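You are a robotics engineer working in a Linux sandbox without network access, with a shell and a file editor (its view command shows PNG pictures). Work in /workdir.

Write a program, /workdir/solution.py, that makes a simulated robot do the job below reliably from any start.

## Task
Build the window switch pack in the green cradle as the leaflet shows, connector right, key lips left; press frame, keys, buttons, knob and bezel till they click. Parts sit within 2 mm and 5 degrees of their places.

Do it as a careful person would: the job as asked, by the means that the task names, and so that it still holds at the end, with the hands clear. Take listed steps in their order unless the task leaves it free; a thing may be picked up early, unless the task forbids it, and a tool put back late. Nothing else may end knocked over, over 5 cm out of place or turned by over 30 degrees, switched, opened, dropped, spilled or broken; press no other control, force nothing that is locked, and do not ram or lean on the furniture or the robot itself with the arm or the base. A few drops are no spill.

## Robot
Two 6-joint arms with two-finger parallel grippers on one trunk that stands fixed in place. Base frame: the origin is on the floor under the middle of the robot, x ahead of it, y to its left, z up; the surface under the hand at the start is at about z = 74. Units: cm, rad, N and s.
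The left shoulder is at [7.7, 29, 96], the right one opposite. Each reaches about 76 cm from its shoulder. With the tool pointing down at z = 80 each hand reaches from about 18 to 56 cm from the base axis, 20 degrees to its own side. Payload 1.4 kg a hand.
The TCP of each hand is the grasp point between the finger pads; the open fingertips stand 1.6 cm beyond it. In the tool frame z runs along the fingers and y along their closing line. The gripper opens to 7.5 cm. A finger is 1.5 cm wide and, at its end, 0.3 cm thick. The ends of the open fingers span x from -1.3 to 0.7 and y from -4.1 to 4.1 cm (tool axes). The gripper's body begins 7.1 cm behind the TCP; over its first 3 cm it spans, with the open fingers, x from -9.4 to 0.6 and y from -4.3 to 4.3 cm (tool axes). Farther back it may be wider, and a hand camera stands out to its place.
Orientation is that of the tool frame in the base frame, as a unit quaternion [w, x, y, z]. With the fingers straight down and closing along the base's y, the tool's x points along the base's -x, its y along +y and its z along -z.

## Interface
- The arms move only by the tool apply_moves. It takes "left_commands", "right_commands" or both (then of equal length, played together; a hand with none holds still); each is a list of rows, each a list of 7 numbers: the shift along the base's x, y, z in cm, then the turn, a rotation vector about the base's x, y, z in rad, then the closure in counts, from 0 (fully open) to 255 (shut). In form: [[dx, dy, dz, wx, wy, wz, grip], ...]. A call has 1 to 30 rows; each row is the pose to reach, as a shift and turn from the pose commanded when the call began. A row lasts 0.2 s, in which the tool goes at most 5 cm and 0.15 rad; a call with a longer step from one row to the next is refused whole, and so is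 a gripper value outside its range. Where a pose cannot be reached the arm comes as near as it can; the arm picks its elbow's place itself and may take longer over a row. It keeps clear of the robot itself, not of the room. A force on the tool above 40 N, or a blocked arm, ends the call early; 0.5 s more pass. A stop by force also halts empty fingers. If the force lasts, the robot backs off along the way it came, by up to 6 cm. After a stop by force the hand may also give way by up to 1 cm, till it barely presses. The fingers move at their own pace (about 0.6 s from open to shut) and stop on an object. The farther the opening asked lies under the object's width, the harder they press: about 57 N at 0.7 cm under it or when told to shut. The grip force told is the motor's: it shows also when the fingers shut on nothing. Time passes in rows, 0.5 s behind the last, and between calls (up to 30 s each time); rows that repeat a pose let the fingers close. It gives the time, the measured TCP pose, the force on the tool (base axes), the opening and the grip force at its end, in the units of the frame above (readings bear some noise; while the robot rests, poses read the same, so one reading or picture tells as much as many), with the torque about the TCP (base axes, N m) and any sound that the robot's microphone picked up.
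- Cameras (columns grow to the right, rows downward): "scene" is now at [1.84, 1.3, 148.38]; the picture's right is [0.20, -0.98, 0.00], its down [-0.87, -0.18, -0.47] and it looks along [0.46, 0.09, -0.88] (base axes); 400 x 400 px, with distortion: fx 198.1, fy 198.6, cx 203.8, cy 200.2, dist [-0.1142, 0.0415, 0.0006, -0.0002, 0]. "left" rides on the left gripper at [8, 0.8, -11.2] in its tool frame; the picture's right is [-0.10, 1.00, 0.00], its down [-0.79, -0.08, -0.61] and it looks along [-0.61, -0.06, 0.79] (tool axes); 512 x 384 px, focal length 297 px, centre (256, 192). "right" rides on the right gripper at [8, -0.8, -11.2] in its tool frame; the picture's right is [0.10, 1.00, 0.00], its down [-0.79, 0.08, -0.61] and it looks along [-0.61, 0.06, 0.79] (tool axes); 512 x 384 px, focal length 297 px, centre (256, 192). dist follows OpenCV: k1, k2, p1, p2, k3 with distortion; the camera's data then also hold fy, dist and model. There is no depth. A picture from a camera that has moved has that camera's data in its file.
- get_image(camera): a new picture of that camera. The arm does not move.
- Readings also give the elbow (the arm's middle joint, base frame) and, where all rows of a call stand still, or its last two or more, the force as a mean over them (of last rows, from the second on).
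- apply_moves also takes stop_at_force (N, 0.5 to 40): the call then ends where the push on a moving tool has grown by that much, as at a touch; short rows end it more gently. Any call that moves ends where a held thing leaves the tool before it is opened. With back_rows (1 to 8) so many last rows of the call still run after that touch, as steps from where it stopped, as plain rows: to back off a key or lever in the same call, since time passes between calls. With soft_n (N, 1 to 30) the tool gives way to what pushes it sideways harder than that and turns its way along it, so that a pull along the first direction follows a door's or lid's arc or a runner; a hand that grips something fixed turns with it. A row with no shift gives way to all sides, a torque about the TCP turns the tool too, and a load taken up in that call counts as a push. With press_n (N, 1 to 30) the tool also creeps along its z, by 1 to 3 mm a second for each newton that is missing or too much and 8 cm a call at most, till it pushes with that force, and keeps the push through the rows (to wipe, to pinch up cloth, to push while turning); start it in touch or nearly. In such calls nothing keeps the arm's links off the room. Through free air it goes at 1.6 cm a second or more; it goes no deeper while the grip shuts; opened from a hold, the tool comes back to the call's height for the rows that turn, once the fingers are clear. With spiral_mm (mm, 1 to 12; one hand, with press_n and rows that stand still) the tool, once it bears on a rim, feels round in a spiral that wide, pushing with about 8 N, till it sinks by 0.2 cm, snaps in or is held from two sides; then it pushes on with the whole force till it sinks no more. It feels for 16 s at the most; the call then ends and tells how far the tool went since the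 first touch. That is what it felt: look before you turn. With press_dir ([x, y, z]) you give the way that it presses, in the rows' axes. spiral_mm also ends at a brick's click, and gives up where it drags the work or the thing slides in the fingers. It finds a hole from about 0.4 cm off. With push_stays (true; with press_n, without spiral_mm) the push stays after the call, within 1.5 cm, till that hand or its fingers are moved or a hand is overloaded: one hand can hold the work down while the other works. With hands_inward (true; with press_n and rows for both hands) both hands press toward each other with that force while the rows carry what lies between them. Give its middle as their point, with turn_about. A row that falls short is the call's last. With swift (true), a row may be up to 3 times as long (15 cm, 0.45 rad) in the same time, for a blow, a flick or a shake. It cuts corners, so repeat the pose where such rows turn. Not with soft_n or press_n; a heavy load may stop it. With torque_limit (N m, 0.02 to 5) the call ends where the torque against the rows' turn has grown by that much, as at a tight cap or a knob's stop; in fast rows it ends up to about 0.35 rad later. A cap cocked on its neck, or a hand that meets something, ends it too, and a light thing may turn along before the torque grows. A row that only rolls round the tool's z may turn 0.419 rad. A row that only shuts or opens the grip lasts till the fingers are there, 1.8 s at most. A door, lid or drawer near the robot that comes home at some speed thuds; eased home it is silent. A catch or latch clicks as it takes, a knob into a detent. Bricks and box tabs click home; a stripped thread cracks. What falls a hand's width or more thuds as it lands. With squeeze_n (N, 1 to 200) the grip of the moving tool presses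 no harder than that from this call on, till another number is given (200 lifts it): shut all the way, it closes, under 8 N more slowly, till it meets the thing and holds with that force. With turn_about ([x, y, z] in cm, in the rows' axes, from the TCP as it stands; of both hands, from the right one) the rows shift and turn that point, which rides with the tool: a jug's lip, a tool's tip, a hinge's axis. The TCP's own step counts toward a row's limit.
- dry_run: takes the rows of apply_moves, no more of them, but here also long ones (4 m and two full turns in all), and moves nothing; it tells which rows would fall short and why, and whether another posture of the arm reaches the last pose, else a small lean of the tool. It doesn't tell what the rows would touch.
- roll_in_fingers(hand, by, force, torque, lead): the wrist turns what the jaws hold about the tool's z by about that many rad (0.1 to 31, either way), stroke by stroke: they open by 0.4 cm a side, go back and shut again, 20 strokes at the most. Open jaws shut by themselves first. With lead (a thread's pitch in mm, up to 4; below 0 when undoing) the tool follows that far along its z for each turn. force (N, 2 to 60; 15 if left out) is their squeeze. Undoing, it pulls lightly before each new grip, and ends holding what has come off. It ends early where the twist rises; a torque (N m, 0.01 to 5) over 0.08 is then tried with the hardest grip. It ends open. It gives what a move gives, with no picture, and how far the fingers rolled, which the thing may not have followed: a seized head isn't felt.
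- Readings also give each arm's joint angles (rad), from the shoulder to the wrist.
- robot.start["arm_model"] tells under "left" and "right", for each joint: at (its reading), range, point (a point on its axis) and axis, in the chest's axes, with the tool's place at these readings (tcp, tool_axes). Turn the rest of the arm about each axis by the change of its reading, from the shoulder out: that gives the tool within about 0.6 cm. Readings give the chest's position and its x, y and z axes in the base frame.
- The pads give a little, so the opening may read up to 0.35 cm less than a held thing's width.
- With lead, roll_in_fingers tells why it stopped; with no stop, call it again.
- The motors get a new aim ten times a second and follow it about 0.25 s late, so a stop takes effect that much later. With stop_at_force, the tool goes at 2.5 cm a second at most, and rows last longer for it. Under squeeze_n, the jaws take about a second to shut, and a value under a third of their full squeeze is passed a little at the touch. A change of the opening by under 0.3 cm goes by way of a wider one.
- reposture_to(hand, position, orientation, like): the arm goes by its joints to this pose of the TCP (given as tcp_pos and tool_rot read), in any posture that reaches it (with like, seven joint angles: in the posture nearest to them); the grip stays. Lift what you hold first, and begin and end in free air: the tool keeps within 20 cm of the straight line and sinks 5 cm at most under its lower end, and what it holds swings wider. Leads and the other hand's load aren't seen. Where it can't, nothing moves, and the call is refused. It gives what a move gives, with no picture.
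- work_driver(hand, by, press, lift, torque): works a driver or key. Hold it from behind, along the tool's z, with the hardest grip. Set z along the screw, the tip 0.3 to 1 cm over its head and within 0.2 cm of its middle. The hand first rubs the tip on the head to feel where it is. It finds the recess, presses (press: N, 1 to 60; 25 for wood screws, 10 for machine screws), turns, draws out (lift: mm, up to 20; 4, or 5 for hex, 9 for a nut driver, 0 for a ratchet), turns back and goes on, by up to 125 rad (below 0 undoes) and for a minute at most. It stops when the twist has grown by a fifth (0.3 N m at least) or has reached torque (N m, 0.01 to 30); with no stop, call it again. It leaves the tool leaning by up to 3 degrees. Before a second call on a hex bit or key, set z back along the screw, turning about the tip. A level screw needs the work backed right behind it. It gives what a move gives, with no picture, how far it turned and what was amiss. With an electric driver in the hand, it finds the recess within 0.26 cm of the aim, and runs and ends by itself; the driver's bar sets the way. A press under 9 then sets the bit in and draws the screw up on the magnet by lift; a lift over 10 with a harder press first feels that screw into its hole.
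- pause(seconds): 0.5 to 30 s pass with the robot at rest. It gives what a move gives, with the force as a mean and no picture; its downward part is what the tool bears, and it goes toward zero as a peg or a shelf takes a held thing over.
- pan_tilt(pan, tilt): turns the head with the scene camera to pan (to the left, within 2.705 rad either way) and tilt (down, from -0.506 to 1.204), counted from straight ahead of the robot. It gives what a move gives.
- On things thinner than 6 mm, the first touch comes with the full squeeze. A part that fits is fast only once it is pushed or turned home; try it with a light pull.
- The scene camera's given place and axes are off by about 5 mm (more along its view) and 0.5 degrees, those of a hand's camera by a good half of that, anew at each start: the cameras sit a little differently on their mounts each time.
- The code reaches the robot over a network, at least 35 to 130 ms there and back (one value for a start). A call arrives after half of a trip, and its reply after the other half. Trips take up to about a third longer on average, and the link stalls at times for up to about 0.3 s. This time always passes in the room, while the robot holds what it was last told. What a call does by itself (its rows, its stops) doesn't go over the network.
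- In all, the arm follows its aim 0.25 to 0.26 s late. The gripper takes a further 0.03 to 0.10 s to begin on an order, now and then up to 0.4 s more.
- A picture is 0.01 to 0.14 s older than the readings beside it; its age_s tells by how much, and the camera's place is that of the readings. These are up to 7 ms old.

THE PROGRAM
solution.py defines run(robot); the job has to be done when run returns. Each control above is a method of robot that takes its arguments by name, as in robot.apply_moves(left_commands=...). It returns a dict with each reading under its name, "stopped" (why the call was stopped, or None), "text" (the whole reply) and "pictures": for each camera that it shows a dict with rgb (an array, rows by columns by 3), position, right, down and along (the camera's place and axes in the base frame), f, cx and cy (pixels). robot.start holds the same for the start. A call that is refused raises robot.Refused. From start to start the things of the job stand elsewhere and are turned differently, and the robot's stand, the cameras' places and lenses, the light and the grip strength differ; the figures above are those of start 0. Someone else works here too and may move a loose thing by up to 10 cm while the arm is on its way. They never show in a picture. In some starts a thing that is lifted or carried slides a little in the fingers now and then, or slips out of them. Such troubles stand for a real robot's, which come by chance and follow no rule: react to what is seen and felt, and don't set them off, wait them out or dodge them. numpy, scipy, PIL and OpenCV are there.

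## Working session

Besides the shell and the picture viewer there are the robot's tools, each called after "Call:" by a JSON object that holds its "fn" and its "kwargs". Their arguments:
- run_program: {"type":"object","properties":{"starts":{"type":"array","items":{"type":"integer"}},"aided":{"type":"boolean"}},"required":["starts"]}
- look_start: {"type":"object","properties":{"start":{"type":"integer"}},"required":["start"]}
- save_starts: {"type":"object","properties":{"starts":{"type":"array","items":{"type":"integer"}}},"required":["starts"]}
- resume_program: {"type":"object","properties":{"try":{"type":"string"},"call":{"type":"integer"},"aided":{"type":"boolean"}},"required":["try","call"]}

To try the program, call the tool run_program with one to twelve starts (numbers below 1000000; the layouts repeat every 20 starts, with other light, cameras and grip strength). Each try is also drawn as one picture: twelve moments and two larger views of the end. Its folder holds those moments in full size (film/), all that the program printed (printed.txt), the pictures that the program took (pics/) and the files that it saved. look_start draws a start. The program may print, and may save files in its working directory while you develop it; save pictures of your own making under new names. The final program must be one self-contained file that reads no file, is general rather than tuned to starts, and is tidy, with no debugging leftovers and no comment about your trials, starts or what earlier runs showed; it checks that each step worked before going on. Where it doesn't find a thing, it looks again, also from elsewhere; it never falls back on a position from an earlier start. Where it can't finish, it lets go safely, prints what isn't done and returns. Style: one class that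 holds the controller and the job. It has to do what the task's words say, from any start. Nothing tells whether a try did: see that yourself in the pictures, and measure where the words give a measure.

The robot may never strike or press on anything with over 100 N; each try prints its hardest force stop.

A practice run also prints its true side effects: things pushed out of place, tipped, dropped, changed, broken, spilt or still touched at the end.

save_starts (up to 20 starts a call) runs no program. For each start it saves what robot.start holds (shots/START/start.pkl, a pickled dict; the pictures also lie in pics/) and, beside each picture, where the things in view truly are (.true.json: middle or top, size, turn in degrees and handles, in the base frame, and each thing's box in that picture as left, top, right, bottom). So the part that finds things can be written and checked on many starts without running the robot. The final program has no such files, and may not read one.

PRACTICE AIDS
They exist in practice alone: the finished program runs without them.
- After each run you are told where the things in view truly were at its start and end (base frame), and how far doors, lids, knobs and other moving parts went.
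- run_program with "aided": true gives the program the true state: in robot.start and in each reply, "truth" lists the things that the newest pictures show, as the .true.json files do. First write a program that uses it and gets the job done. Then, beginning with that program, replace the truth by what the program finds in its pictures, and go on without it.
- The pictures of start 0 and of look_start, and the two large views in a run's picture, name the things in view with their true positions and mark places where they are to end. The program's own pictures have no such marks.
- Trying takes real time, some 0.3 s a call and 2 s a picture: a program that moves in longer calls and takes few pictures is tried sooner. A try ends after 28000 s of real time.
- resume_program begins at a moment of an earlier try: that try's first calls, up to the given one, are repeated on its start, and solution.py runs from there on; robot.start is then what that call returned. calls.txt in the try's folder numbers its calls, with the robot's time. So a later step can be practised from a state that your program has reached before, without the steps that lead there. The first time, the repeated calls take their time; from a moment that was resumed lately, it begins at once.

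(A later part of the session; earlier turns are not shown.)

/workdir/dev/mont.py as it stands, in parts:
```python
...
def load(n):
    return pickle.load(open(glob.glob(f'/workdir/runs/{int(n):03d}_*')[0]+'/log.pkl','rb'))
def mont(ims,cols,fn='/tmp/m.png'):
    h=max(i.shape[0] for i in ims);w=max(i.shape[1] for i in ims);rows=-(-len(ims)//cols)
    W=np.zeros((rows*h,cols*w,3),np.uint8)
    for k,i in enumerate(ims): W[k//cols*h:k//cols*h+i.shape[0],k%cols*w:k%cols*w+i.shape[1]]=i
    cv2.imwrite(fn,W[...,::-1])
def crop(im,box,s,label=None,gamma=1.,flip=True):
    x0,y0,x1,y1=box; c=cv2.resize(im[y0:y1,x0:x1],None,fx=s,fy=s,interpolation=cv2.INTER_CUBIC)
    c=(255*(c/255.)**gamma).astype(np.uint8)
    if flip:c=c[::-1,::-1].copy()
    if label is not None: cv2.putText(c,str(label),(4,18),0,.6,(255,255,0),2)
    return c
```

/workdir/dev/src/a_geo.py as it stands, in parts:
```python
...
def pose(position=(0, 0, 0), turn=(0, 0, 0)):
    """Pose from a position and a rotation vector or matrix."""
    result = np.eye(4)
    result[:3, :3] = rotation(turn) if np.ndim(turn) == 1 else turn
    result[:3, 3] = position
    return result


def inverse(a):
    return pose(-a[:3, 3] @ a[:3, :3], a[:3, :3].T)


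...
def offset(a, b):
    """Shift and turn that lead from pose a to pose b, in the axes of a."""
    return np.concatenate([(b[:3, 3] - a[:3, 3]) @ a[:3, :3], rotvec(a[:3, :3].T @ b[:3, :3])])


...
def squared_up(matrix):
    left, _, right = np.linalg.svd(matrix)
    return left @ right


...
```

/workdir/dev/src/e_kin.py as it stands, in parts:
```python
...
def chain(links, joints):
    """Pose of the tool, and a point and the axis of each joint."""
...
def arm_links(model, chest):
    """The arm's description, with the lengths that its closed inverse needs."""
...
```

```bash
cd /workdir/dev; cat lib.py mont.py meas.py t1.py base1.py; ls /workdir/runs
```

```text
import glob,pickle,sys,time,json,os
for f in sorted(glob.glob('/workdir/dev/src/*.py')): exec(compile(open(f).read(),f,'exec'))
from mont import mont,crop
np.set_printoptions(precision=2,suppress=True,linewidth=190)
import sys,pickle,glob,numpy as np,cv2
def load(n):
    return pickle.load(open(glob.glob(f'/workdir/runs/{int(n):03d}_*')[0]+'/log.pkl','rb'))
def mont(ims,cols,fn='/tmp/m.png'):
    h=max(i.shape[0] for i in ims);w=max(i.shape[1] for i in ims);rows=-(-len(ims)//cols)
    W=np.zeros((rows*h,cols*w,3),np.uint8)
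    for k,i in enumerate(ims): W[k//cols*h:k//cols*h+i.shape[0],k%cols*w:k%cols*w+i.shape[1]]=i
    cv2.imwrite(fn,W[...,::-1])
def crop(im,box,s,label=None,gamma=1.,flip=True):
    x0,y0,x1,y1=box; c=cv2.resize(im[y0:y1,x0:x1],None,fx=s,fy=s,interpolation=cv2.INTER_CUBIC)
    c=(255*(c/255.)**gamma).astype(np.uint8)
    if flip:c=c[::-1,::-1].copy()
    if label is not None: cv2.putText(c,str(label),(4,18),0,.6,(255,255,0),2)
    return c
import sys; sys.path.insert(0,'/workdir/dev')
exec(open('/workdir/dev/src/a_geo.py').read()); MAT=(80,160,205); exec(open('/workdir/dev/src/c_vis.py').read())
from mont import load,mont,crop
from scipy.optimize import least_squares
np.set_printoptions(precision=3,suppress=True,linewidth=170)
def mkview(pic,mask=True):
    T=pose(pic['position'],squared_up(np.array([pic['right'],pic['down'],pic['along']]).T))
    us=np.zeros((384,512),np.float32); us[4:(290 if mask else 380),4:-4]=1
    return node(T,image=pic['rgb'].astype(np.float32),focal=pic['f'],centre=np.array([pic['cx']-.5,pic['cy']-.5]),usable=us)
def draw(view,found,s=2,box=None,gamma=.7):
    im=cv2.resize(np.clip(255*(view.image/255)**gamma,0,255).astype(np.uint8),None,fx=s,fy=s,interpolation=cv2.INTER_CUBIC); allp=[]
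    for p in found:
        if not p or p.view is not view: continue
        px=project(view,moved(world(p.thing),p.points))[0]; allp.append(px)
        for a,d,m,w in zip(px,p.along,p.miss,p.score):
            c=(0,255,0) if abs(m)<.5 and w>.5 else (255,255,0) if abs(m)<1 and w>.5 else (255,0,0)
            cv2.line(im,tuple((((a-d*.25+.5)*s-.5)*16).astype(int)),tuple((((a+d*.25+.5)*s-.5)*16).astype(int)),c,1,cv2.LINE_AA,4)
    if box is None and allp:
        P=np.vstack(allp); box=np.r_[np.maximum(P.min(0)-10,0),P.max(0)+10].astype(int)
    if box is not None: im=im[int(box[1]*s):int(box[3]*s),int(box[0]*s):int(box[2]*s)]
    return im[::-1,::-1].copy()
FP=dict(xf=.633,xf2=.658,xb=-.676,sb=.851,t0=.263,t1=.734,t2=2.318,i0=-.008,i2=.253,z0=1.363,z1=-1.303,z2=-5.129)
def finger(p,s):
    p=Record(**p)
    def ring(z,t):
        k=(p.z0-z)/6.8; i=p.i0+k*(p.i2-p.i0); f=p.xf+k*(p.xf2-p.xf); b=p.xb-p.sb*(p.z0-z)
        return [(f,s*i,z),(f,s*t,z),(b,s*t,z),(b,s*i,z)]
    C=(60,62,62)
    return [solid(ring(p.z1,p.t1),ring(p.z0,p.t0),C),solid(ring(p.z2,p.t2),ring(p.z1,p.t1),C),solid(ring(-6.3,p.t2),ring(p.z2,p.t2),C)]
FS=[shape_of(finger(FP,s)) for s in(1,-1)]
def handview(l):
    h=l['cam']; v=mkview(l['pic']); H=pose(l['last'][h+'_tcp_pos'],quaternion_matrix(l['last'][h+'_tool_rot']))
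    hand=node(H,sigma=[1,1,1,.05,.05,.05]); v.local=v.prior=inverse(H)@v.local; v.parent=hand
    g=l['last'][h+'_finger_gap']
    return v,hand,[node(pose((0,s*g/2,0)),hand,f) for s,f in zip((1,-1),FS)]
def edgepts(solids,like):
    out=[]
    for (a,b),(c,d) in zip((e for s in solids for e in s.edges),(e for s in like for e in s.edges)):
        n=max(1,round(norm(d-c)/.45)); out.append(a+(np.arange(n)[:,None]+.5)/n*(b-a))
    return np.vstack(out)
def paramfit(P,keys,items,rounds=((30,5,3),(3,),(2,),(1.5,)),psig=.15,focal=False):
    """items: list of (pairs, free, scene); every thing has .build"""
    P=dict(P);P0=dict(P)
    for reaches in rounds:
        cache={}
        for pairs,free,scene in items:
            for v,t in pairs:
                if t.build not in cache:
                    so=t.build(P); m0=edgepts(so,so)
                    cache[t.build]=shape_of(so),np.array([(edgepts(t.build({**P,k:P[k]+1e-3}),so)-m0)/1e-3 for k in keys])
                t.shape=cache[t.build][0]
        n=len(keys)+1;H=np.eye(n)/psig**2;g=np.array([(P0[k]-P[k])/psig**2 for k in keys]+[0]);res=[]
        H[-1,-1]=1 if focal else 1e12
        for pairs,free,scene in items:
            r=fit(pairs,free,scene,reaches);res.append(r);Js=[];ms=[];ws=[]
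            for p in r.found:
                if not p: continue
                f=lambda pts:(project(p.view,moved(world(p.thing),pts))[0]*p.normal).sum(1)
                f0=f(p.points);J=[(f(p.points+1e-3*d[p.index])-f0)/1e-3 for d in cache[p.thing.build][1]]
                J.append(f0-p.normal@p.view.centre)
                for it in free:
                    L=it.local
                    for k in range(6):
                        e=np.zeros(6);e[k]=1e-4;it.local=L@pose(e[:3],e[3:]);J.append((f(p.points)-f0)/1e-4)
                    it.local=L
                Js.append(np.array(J).T);ms.append(p.miss);ws.append(p.weight/(1+(p.miss/(.3+.5*reaches[-1]))**2)**2)
            if not Js: continue
            J=np.vstack(Js);m=np.concatenate(ms);w=np.concatenate(ws)
            A=J.T@(J*w[:,None]);b=J.T@(m*w);st=np.concatenate([1/np.square(it.sigma) for it in free])
            A[n:,n:]+=np.diag(st);b[n:]-=st*np.concatenate([offset(it.prior,it.local) for it in free])
            K=A[:n,n:]@np.linalg.inv(A[n:,n:]);H+=A[:n,:n]-K@A[n:,:n];g+=b[:n]-K@b[n:]
        d=np.linalg.solve(H,g)
        for k,x in zip(keys,d):P[k]+=x
        for v in {id(v):v for pairs,_,_ in items for v,t in pairs}.values(): v.focal*=1+d[-1]
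    sd=np.sqrt(np.diag(np.linalg.inv(H)))
    print(' '.join(f'{k}={P[k]:.3f}({s*1000:.0f})' for k,s in zip(keys,sd)),'f',round(v.focal,2))
    print(' share',np.round([r.share.mean() for r in res],2),'mad',np.median(np.abs(np.concatenate([p.miss[p.score>.6] for r in res for p in r.found if p]))).round(3))
    return P,res
from lib import *
st=pickle.load(open('../shots/0/start.pkl','rb'))
for h in('left','right'):
    L=arm_links(st['arm_model'][h],np.array([0,0,96.]));q=np.array([.4,.6,1.2,.7,1.9,-.8]);print(solve_joints(L,chain(L,q)[0]),weight_torques(L,q))
ims=[]
for s in range(20):
    st=pickle.load(open(f'../shots/{s}/start.pkl','rb'));v=picture_view(st['pictures']['scene'])
    m=mat_coloured(cv2.GaussianBlur(v.image,(0,0),1))&(v.image[...,2]>90)
    c=np.median(on_plane(v,np.argwhere(m)[:,::-1],74),0);t=time.time()
    f=flat_candidates(v,['cradle'],c,40,np.zeros(m.shape,bool),1)['cradle']
    if not f: print(s,'none');continue
    T=f[0]
    if T[:2,1]@T[:2,3]<0:T=T@pose(turn=(0,0,np.pi))
    print(s,T[:2,3].round(),round(np.degrees(heading(T))),v.gains,end='; ')
    X,Y=np.meshgrid(np.arange(-45,50,.25),np.arange(45,-35,-.25));im=np.clip(sample(v.image,project(v,moved(T,np.stack([X,Y,X*0-1.2],-1)))[0]),0,255).astype(np.uint8)
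    im[20::40,20::40]=(255,0,0);im[21::40,20::40]=(255,0,0);im[20::40,21::40]=(255,0,0);cv2.putText(im,str(s),(4,18),0,.6,(255,255,0),2);ims.append(im)
mont(ims,5);print(time.time()-t)
v=picture_view(pickle.load(open('../shots/7/start.pkl','rb'))['pictures']['scene']);print(on_plane(v,np.array([[200,281],[300,284]]),89))
import os, time
def Rz(a): return Rot.from_rotvec([0,0,a]).as_matrix()
def Ry(a): return Rot.from_rotvec([0,a,0]).as_matrix()
def Rx(a): return Rot.from_rotvec([a,0,0]).as_matrix()
DOWN=np.diag([-1.,1,-1])
def tool(yaw,pitch=0,roll=0): return Rz(np.radians(yaw))@Ry(-np.radians(pitch))@Rx(np.radians(roll))@DOWN
class Dev:
    def __init__(s,robot):
        s.r=robot; s.last=robot.start; s.log=[]; s.hist=[]
        s.k={h:Kin(robot.start['arm_model'][h]) for h in('left','right')}
        s.cmd={h:s.pose(h) for h in('left','right')}
        s.grip={'left':0,'right':0}
    def pose(s,h): return np.array(s.last[h+'_tcp_pos']),qR(s.last[h+'_tool_rot'])
    def q(s,h): return np.array(s.last[h+'_joint angles'])[IDX]
    def qc(s,h): return s.k[h].ik(*s.cmd[h],s.q(h))
    def path(s,h,poses,**kw):
        p0,R0=s.cmd[h]
        rows=[[float(v) for v in (*(p-p0),*Rot.from_matrix(R@R0.T).as_rotvec(),s.grip[h])] for p,R in poses]
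        s.last=s.r.apply_moves(**{h+'_commands':rows},**kw); s.cmd[h]=poses[-1]
        return s.last
    def note(s,h,tag=''):
        L(tag,s.last['time'],'qerr',((s.q(h)-s.qc(h))*1000).round(0),'perr',(s.pose(h)[0]-s.cmd[h][0]).round(2),'F',s.last[h+'_ft_force'],s.last[h+'_torque'],s.last['stopped'] or '')
        s.hist.append((tag,s.last['time'],s.qc(h),s.q(h),s.pose(h),s.last[h+'_ft_force'],s.last[h+'_torque']))
    def go(s,h,p,R=None,grip=None,step=3.,hold=0,**kw):
        p0,R0=s.cmd[h]; p=np.array(p,float)
        if R is None:R=R0
        if grip is not None:s.grip[h]=grip
        d=p-p0; w=Rot.from_matrix(R@R0.T).as_rotvec()
        n=int(max(1,np.ceil(np.linalg.norm(d)/step),np.ceil(np.linalg.norm(w)/.13)))
        return s.path(h,[(p0+d*min(1,(i+1)/n),Rot.from_rotvec(w*min(1,(i+1)/n)).as_matrix()@R0) for i in range(n+hold)],**kw)
    def ok(s,h,p,R):
        k=s.k[h]; q=k.ik(np.array(p,float),R,s.q(h)); return np.linalg.norm(k.fk(q)[0]-p)<.01 and (q>k.rng[:,0]+.03).all() and (q<k.rng[:,1]-.03).all() and q[2]>.45
    def rep(s,h,p,R):
        q=Rot.from_matrix(R).as_quat()
        s.last=s.r.reposture_to(hand=h,position=[float(v) for v in p],orientation=[float(q[i]) for i in (3,0,1,2)]); s.cmd[h]=(np.array(p,float),R)
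        return s.last
    def snap(s,c,tag=''):
        o=s.r.get_image(camera=c); s.log.append(dict(tag=tag,cam=c,pic=o['pictures'][c],truth=o.get('truth'),cmd=dict(s.cmd),last={k:v for k,v in s.last.items() if k not in('pictures','truth')}))
        return o
    def pause(s,t): s.last=s.r.pause(seconds=t)
    def save(s): pickle.dump((s.log,s.hist),open('log.pkl','wb'))
    def mount(s,h):
        st=s.r.start; c=st['pictures'][h]; p,R=np.array(st[h+'_tcp_pos']),qR(st[h+'_tool_rot'])
        return R.T@(c['position']-p), R.T@np.array([c['right'],c['down'],c['along']]).T
    def view(s,h,pt,yaw,pitch,uv=(256,105),z=80.5,tag='',roll=0):
        t,M=s.mount(h); R=tool(yaw,pitch,roll); ray=R@M@np.array([(uv[0]-256)/296.6,(uv[1]-192)/296.6,1])
        cz=z+(R@t)[2]; c=np.array(pt)-ray*((pt[2]-cz)/ray[2]); p=c-R@t
        if not s.ok(h,p,R): L('skip',tag,yaw,pitch); return
        s.go(h,p,R,hold=2)
        if s.last['stopped'] or np.linalg.norm(s.pose(h)[0]-p)>3: print('BAD',tag,s.last['text'])
        s.snap(h,tag)
LOG=open('log.txt','w')
def L(*a): print(*a,file=LOG,flush=True)
002_start1
003_start1
004_start1
005_start1
006_start1
007_start7
008_start7
009_start1
009_start7
```

View /workdir/start0/pics/000_scene.png

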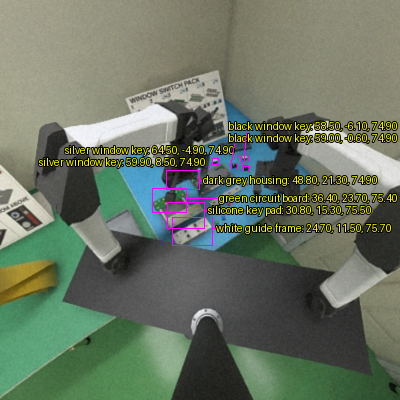

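```bash
cd /workdir/dev; python3 -c "
from mont import *
log,h=load(5)
print([(i,l['tag']) for i,l in enumerate(log)])
log4,h=load(4)
print([(i,l['tag']) for i,l in enumerate(log4)])
import json
for t in log[0]['truth']: print(t)
"; ls /workdir/runs/003_start1/pics | head -30; cat /workdir/shots/0/pics/*scene.true.json | python3 -c "
import json,sys
d=json.load(sys.stdin)
for t in (d if isinstance(d,list) else d['things']): print({k:v for k,v in t.items() if k!='box'})"
```

```text
[(0, 'frame'), (1, 'frame'), (2, 'frame'), (3, 'frame'), (4, 'frame'), (5, 'frame'), (6, 'frame'), (7, 'pad'), (8, 'pad'), (9, 'pad'), (10, 'pad'), (11, 'pad'), (12, 'pad'), (13, 'pad'), (14, 'board'), (15, 'board'), (16, 'board'), (17, 'board'), (18, 'board'), (19, 'board'), (20, 'housing'), (21, 'housing'), (22, 'cradle'), (23, 'cradle'), (24, 'cradle'), (25, 'cradle'), (26, 'cradle'), (27, 'cradle'), (28, 'bezel'), (29, 'bezel'), (30, 'skey'), (31, 'skey'), (32, 'skey'), (33, 'skey'), (34, 'bkey'), (35, 'bkey'), (36, 'bkey'), (37, 'bkey'), (38, 'bkey'), (39, 'knob'), (40, 'knob'), (41, 'knob'), (42, 'knob'), (43, 'knob')]
[]
{'name': 'dark grey housing', 'centre': [55.8, 13.3, 74.9], 'size': [16.2, 5.0, 1.8], 'yaw': -94.0, 'tilt': 0, 'foot_top_z': [74.0, 75.8]}
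{'name': 'green circuit board', 'centre': [46.0, 11.3, 75.4], 'size': [14.2, 4.4, 0.2], 'yaw': -90.0, 'tilt': 0, 'foot_top_z': [75.3, 75.5]}
{'name': 'silicone key pad', 'centre': [36.6, 11.3, 75.5], 'size': [14.2, 4.4, 0.4], 'yaw': -99.0, 'tilt': 0, 'foot_top_z': [75.3, 75.7]}
{'name': 'orange pusher', 'centre': [33.4, -21.7, 75.0], 'size': [0.8, 0.8, 2.0], 'yaw': 154.0, 'tilt': 0, 'foot_top_z': [74.0, 76.0]}
{'name': 'orange pusher', 'centre': [35.6, -26.1, 75.0], 'size': [0.8, 0.8, 2.0], 'yaw': 153.0, 'tilt': 0, 'foot_top_z': [74.0, 76.0]}
{'name': 'orange pusher', 'centre': [52.7, -29.1, 75.0], 'size': [0.8, 0.8, 2.0], 'yaw': -58.0, 'tilt': 0, 'foot_top_z': [74.0, 76.0]}
{'name': 'white guide frame', 'centre': [28.1, 12.0, 75.7], 'size': [14.8, 5.0, 1.4], 'yaw': -84.0, 'tilt': 0, 'foot_top_z': [75.0, 76.4]}
{'name': 'silver window key', 'centre': [48.3, -22.1, 74.9], 'size': [2.5, 1.9, 1.8], 'yaw': -78.0, 'tilt': 0, 'foot_top_z': [74.0, 75.8]}
{'name': 'silver window key', 'centre': [48.8, -30.5, 74.9], 'size': [2.5, 1.9, 1.8], 'yaw': -74.0, 'tilt': 0, 'foot_top_z': [74.0, 75.8]}
{'name': 'black window key', 'centre': [38.3, -22.3, 74.9], 'size': [2.5, 1.9, 1.8], 'yaw': -122.0, 'tilt': 0, 'foot_top_z': [74.0, 75.8]}
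{'name': 'black window key', 'centre': [37.3, -34.7, 74.9], 'size': [2.5, 1.9, 1.8], 'yaw': -114.0, 'tilt': 0, 'foot_top_z': [74.0, 75.8]}
{'name': 'red push button', 'centre': [33.6, 1.1, 74.7], 'size': [1.4, 1.4, 1.5], 'yaw': -158.0, 'tilt': 0, 'foot_top_z': [74.0, 75.5]}
{'name': 'blue push button', 'centre': [32.3, -30.2, 74.7], 'size': [1.4, 1.4, 1.5], 'yaw': -154.0, 'tilt': 0, 'foot_top_z': [74.0, 75.5]}
{'name': 'green push button', 'centre': [40.5, 0.7, 74.7], 'size': [1.4, 1.4, 1.5], 'yaw': -128.0, 'tilt': 0, 'foot_top_z': [74.0, 75.5]}
{'name': 'black mirror knob', 'centre': [27.1, -0.2, 75.0], 'size': [1.5, 1.5, 2.0], 'yaw': 138.0, 'tilt': 0, 'foot_top_z': [74.0, 76.0]}
{'name': 'grey trim bezel', 'centre': [55.9, -13.7, 74.7], 'size': [15.6, 5.7, 1.5], 'yaw': -98.0, 'tilt': 0, 'foot_top_z': [74.0, 75.5]}
000_left.json
000_left.png
000_right.json
000_right.png
000_scene.json
000_scene.png
005_scene.json
005_scene.png
007_left.json
007_left.png
009_left.json
009_left.png
012_left.json
012_left.png
014_left.json
014_left.png
016_left.json
016_left.png
018_left.json
018_left.png
021_left.json
021_left.png
026_right.json
026_right.png
028_right.json
028_right.png
031_right.json
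031_right.png
033_right.json
033_right.png
{'name': 'dark grey housing', 'centre': [48.8, 21.3, 74.9], 'size': [16.2, 5.0, 1.8], 'yaw': -50.0, 'tilt': 0, 'foot_top_z': [74.0, 75.8]}
{'name': 'green circuit board', 'centre': [36.4, 23.7, 75.4], 'size': [14.2, 4.4, 0.2], 'yaw': -47.0, 'tilt': 0, 'foot_top_z': [75.3, 75.5]}
{'name': 'silicone key pad', 'centre': [30.8, 15.3, 75.5], 'size': [14.2, 4.4, 0.4], 'yaw': -49.0, 'tilt': 0, 'foot_top_z': [75.3, 75.7]}
{'name': 'orange pusher', 'centre': [54.9, -10.3, 75.0], 'size': [0.8, 0.8, 2.0], 'yaw': 49.0, 'tilt': 0, 'foot_top_z': [74.0, 76.0]}
{'name': 'orange pusher', 'centre': [61.3, -17.2, 75.0], 'size': [0.8, 0.8, 2.0], 'yaw': -13.0, 'tilt': 0, 'foot_top_z': [74.0, 76.0]}
{'name': 'orange pusher', 'centre': [50.1, -7.4, 75.0], 'size': [0.8, 0.8, 2.0], 'yaw': 111.0, 'tilt': 0, 'foot_top_z': [74.0, 76.0]}
{'name': 'orange pusher', 'centre': [37.4, -8.1, 75.0], 'size': [0.8, 0.8, 2.0], 'yaw': -38.0, 'tilt': 0, 'foot_top_z': [74.0, 76.0]}
{'name': 'white guide frame', 'centre': [24.7, 11.5, 75.7], 'size': [14.8, 5.0, 1.4], 'yaw': -48.0, 'tilt': 0, 'foot_top_z': [75.0, 76.4]}
{'name': 'silver window key', 'centre': [59.9, 8.5, 74.9], 'size': [2.5, 1.9, 1.8], 'yaw': -61.0, 'tilt': 0, 'foot_top_z': [74.0, 75.8]}
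{'name': 'silver window key', 'centre': [64.5, -4.9, 74.9], 'size': [2.5, 1.9, 1.8], 'yaw': -56.0, 'tilt': 0, 'foot_top_z': [74.0, 75.8]}
{'name': 'black window key', 'centre': [59.0, -0.6, 74.9], 'size': [2.5, 1.9, 1.8], 'yaw': -62.0, 'tilt': 0, 'foot_top_z': [74.0, 75.8]}
{'name': 'black window key', 'centre': [58.5, -6.1, 74.9], 'size': [2.5, 1.9, 1.8], 'yaw': -75.0, 'tilt': 0, 'foot_top_z': [74.0, 75.8]}
{'name': 'red push button', 'centre': [39.2, -1.1, 74.7], 'size': [1.4, 1.4, 1.5], 'yaw': 80.0, 'tilt': 0, 'foot_top_z': [74.0, 75.5]}
{'name': 'blue push button', 'centre': [32.5, 0.3, 74.7], 'size': [1.4, 1.4, 1.5], 'yaw': -71.0, 'tilt': 0, 'foot_top_z': [74.0, 75.5]}
{'name': 'green push button', 'centre': [30.1, 2.6, 74.7], 'size': [1.4, 1.4, 1.5], 'yaw': -155.0, 'tilt': 0, 'foot_top_z': [74.0, 75.5]}
{'name': 'black mirror knob', 'centre': [47.8, -13.2, 75.0], 'size': [1.5, 1.5, 2.0], 'yaw': 45.0, 'tilt': 0, 'foot_top_z': [74.0, 76.0]}
```

```bash
cd /workdir/dev; python3 -c "
from mont import *
log,h=load(5)
ims=[crop(log[i]['pic']['rgb'],(0,0,512,384),1,i) for i in (0,8,15,20,23,28,31,35,40)]
mont(ims,3)
"; ls /workdir/runs/003_start1/pics/*.png | wc -l; ls /workdir/runs/002_start1/pics/*.png
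```

```text
18
/workdir/runs/002_start1/pics/000_left.png
/workdir/runs/002_start1/pics/000_right.png
/workdir/runs/002_start1/pics/000_scene.png
```

View /tmp/m.png

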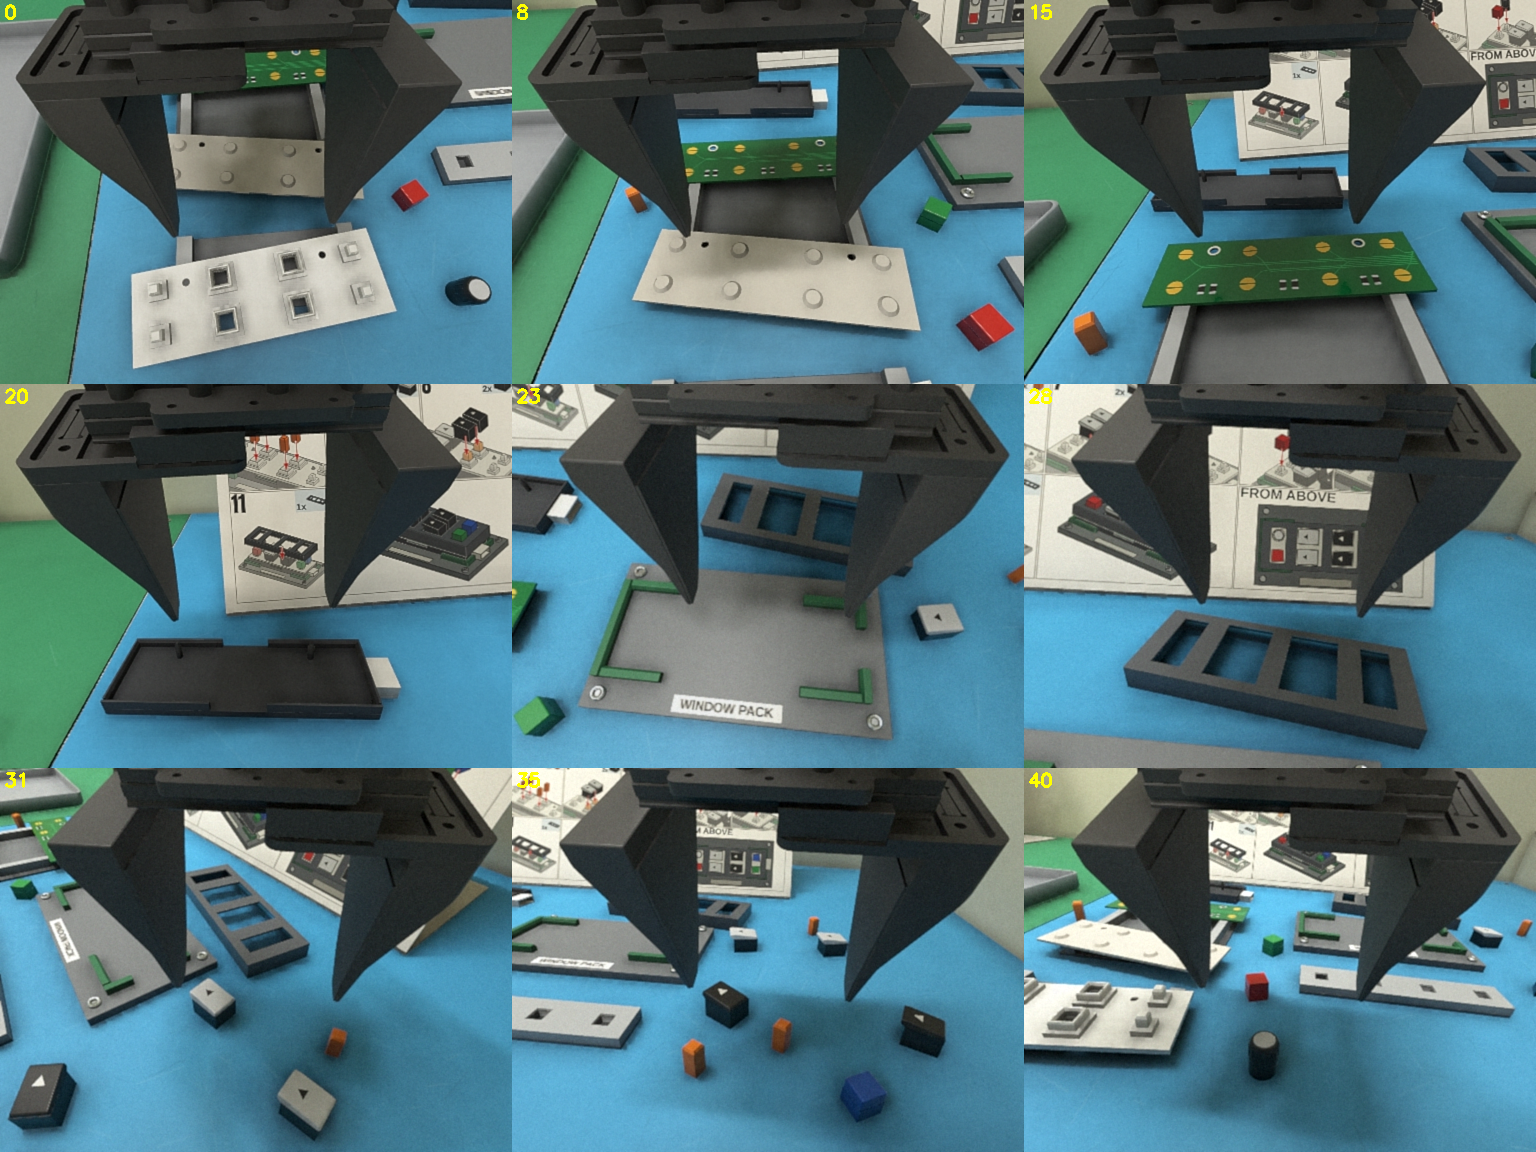

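```bash
cd /workdir/dev; python3 -c "
from lib import *
from mont import load
np.set_printoptions(precision=6)
log,h=load(5)
p=log[3]['pic'];print({k:v for k,v in p.items() if k!='rgb'})
print({k:v for k,v in log[3]['last'].items() if k!='text'})
st=pickle.load(open('../shots/1/start.pkl','rb'))
print(st.keys())
L=arm_links(st['arm_model']['left'],np.array([0,0,96.]));np.set_printoptions(precision=3);print(L)
for h in ('left','right'):
  L=arm_links(st['arm_model'][h],np.array([0,0,96.]))
  M=[]
  for l in log:
    if l['cam']!=h: continue
    p=l['pic'];C=pose(p['position'],squared_up(np.array([p['right'],p['down'],p['along']]).T))
    M.append(offset(np.eye(4),inverse(chain(L,np.array(l['last'][h+'_joint angles'])[TURNING])[0])@C))
  np.set_printoptions(precision=4);print(np.mean(M,0),np.std(M,0))
"; cat e6.py
```

```text
{'position': array([22.29, 18.44, 90.23]), 'right': array([0.7663, 0.6421, 0.0221]), 'down': array([ 0.4145, -0.5204,  0.7466]), 'along': array([ 0.4909, -0.563 , -0.6649]), 'f': 296.6, 'cx': 256.0, 'cy': 192.0, 'age_s': 0.039}
{'stopped': None, 'time': 10.6, 'left_tcp_pos': [28.86, 11.0, 80.69], 'left_tool_rot': [0.087, 0.378, 0.921, -0.033], 'left_ft_force': [-3.0, 1.9, 0.4], 'left_mean force': [-2.79, 1.52, 0.8], 'left_torque': [-0.01, -0.03, 0.05], 'left_finger_gap': 7.5, 'left_grip_force': 0.0, 'left_joint angles': [0.7, 0.311, 0.0, 2.187, 0.457, 1.56, -0.079], 'left_elbow': [13.7, 23.51, 121.08], 'right_tcp_pos': [22.09, -43.05, 99.68], 'right_tool_rot': [-0.021, -0.035, 0.999, 0.012], 'right_ft_force': [2.9, 10.0, -3.3], 'right_mean force': [2.85, 9.72, -3.35], 'right_torque': [-0.01, 0.09, -0.01], 'right_finger_gap': 7.5, 'right_grip_force': 0.0, 'right_joint angles': [-0.553, -0.073, 0.0, 1.838, 1.426, 1.574, -0.625], 'right_elbow': [6.11, -29.98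, 122.3], "left joints allow a turn about the tool's z of": [2.094, -2.269], 'the right forearm leant on something, up to 17 N': '', 'chest position': [0.02, 0.06, 96.01], 'chest axes': [[1.0, 0.0, -0.0004], [0.0, 1.0, -0.0005], [0.0004, 0.0005, 1.0]], 'head pan, tilt': [-0.131, 1.089]}
dict_keys(['stopped', 'text', 'time', 'left_tcp_pos', 'left_tool_rot', 'left_ft_force', 'left_torque', 'left_finger_gap', 'left_grip_force', 'left_joint angles', 'left_elbow', 'right_tcp_pos', 'right_tool_rot', 'right_ft_force', 'right_torque', 'right_finger_gap', 'right_grip_force', 'right_joint angles', 'right_elbow', 'chest position', 'chest axes', 'head pan, tilt', 'pictures', 'arm_model'])
namespace(at=array([0.612, 0.401, 1.436, 1.3  , 1.578, 0.605]), points=array([[  6.  ,  30.  ,  91.91],
       [  7.64,  28.85,  96.  ],
       [ 16.06,  22.93, 120.31],
       [ 36.69,   8.44, 119.67],
       [ 39.95,   6.15, 112.29],
       [ 36.75,   8.43, 108.74]]), axes=array([[ 0.   ,  0.   , -1.   ],
       [ 0.575,  0.818,  0.   ],
       [ 0.575,  0.818,  0.   ],
       [ 0.575,  0.818,  0.   ],
       [ 0.818, -0.575,  0.005],
       [-0.008, -0.003,  1.   ]]), limits=array([[-2.583,  3.019],
       [-1.536,  2.059],
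       [ 0.035,  3.054],
       [-1.536,  1.536],
       [ 0.035,  3.107],
       [-2.059,  2.059]]), tool=array([[-1.   ,  0.007,  0.008, 32.46 ],
       [ 0.007,  1.   ,  0.003,  8.5  ],
       [-0.008,  0.003, -1.   , 95.6  ],
       [ 0.   ,  0.   ,  0.   ,  1.   ]]), base=array([ 6., 30., 96.]), signs=array([-1.,  1., -1.]), shoulder=np.float64(2.0030219116964325), upper=np.float64(26.399221382477577), fore=np.float64(25.218378219068722), crook=np.float64(0.24043262870839652), wrist=np.float64(7.398692878114787), pivot=array([ -4.396,   0.005, -16.636]))
[  8.0098   0.7408 -11.1662  -0.4956  -0.5471   1.6018] [0.0598 0.0327 0.0208 0.0011 0.0019 0.0009]
[  8.0418  -0.7526 -11.0744  -0.5337  -0.4826   1.4157] [0.059  0.0246 0.0283 0.0015 0.0008 0.001 ]
def run(robot):
    d=Dev(robot);L(time.time())
    d.go('right',[28,-35,100],tool(0))
    h='left';k=d.k[h];d.grip[h]=200
    p0=np.array([47,6,82.]);R0=tool(-45,15)
    d.rep(h,p0+[0,0,8],R0); d.go(h,p0,hold=2)
    q0=d.qc(h); s=np.array([1,1,1,-1,1,1])
    F=np.array([7,28,11,11,11,11])*1e-3
    def do(tag,qs,q):
        d.path(h,[k.fk(x) for x in qs]);L(tag,((d.q(h)-q)*1000).round(),((d.pose(h)[0]-k.fk(q)[0])*10).round(1))
    ramp=lambda q,n:[q,q-s*(F+.02),q-s*(F+.02),q-s*.02]+[q+s*(F-.02*a) for a in np.linspace(1,0,n)]+[q+s*F]
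    if robot.start['left_tcp_pos'][1]>30:
        for i in range(6): do('same',ramp(q0,5),q0)
        for i in range(8): q=k.ik(p0+[.04*i,0,0],R0,q0); do('x%d'%i,ramp(q,5),q)
        for i in range(6): q=k.ik(p0+[0,0,-.04*i],R0,q0); do('slow%d'%i,ramp(q,14),q)
    else:
        do('init',ramp(q0,5),q0)
        for i in range(1,16): q=q0+s*.002*i; do('step%d'%i,[q+s*F],q)
        for j in (1,4):
            for i in range(7): q=q+np.eye(6)[j]*s*.003; do('j%d'%j,[q+s*F]*2,q)
    L(time.time())
```

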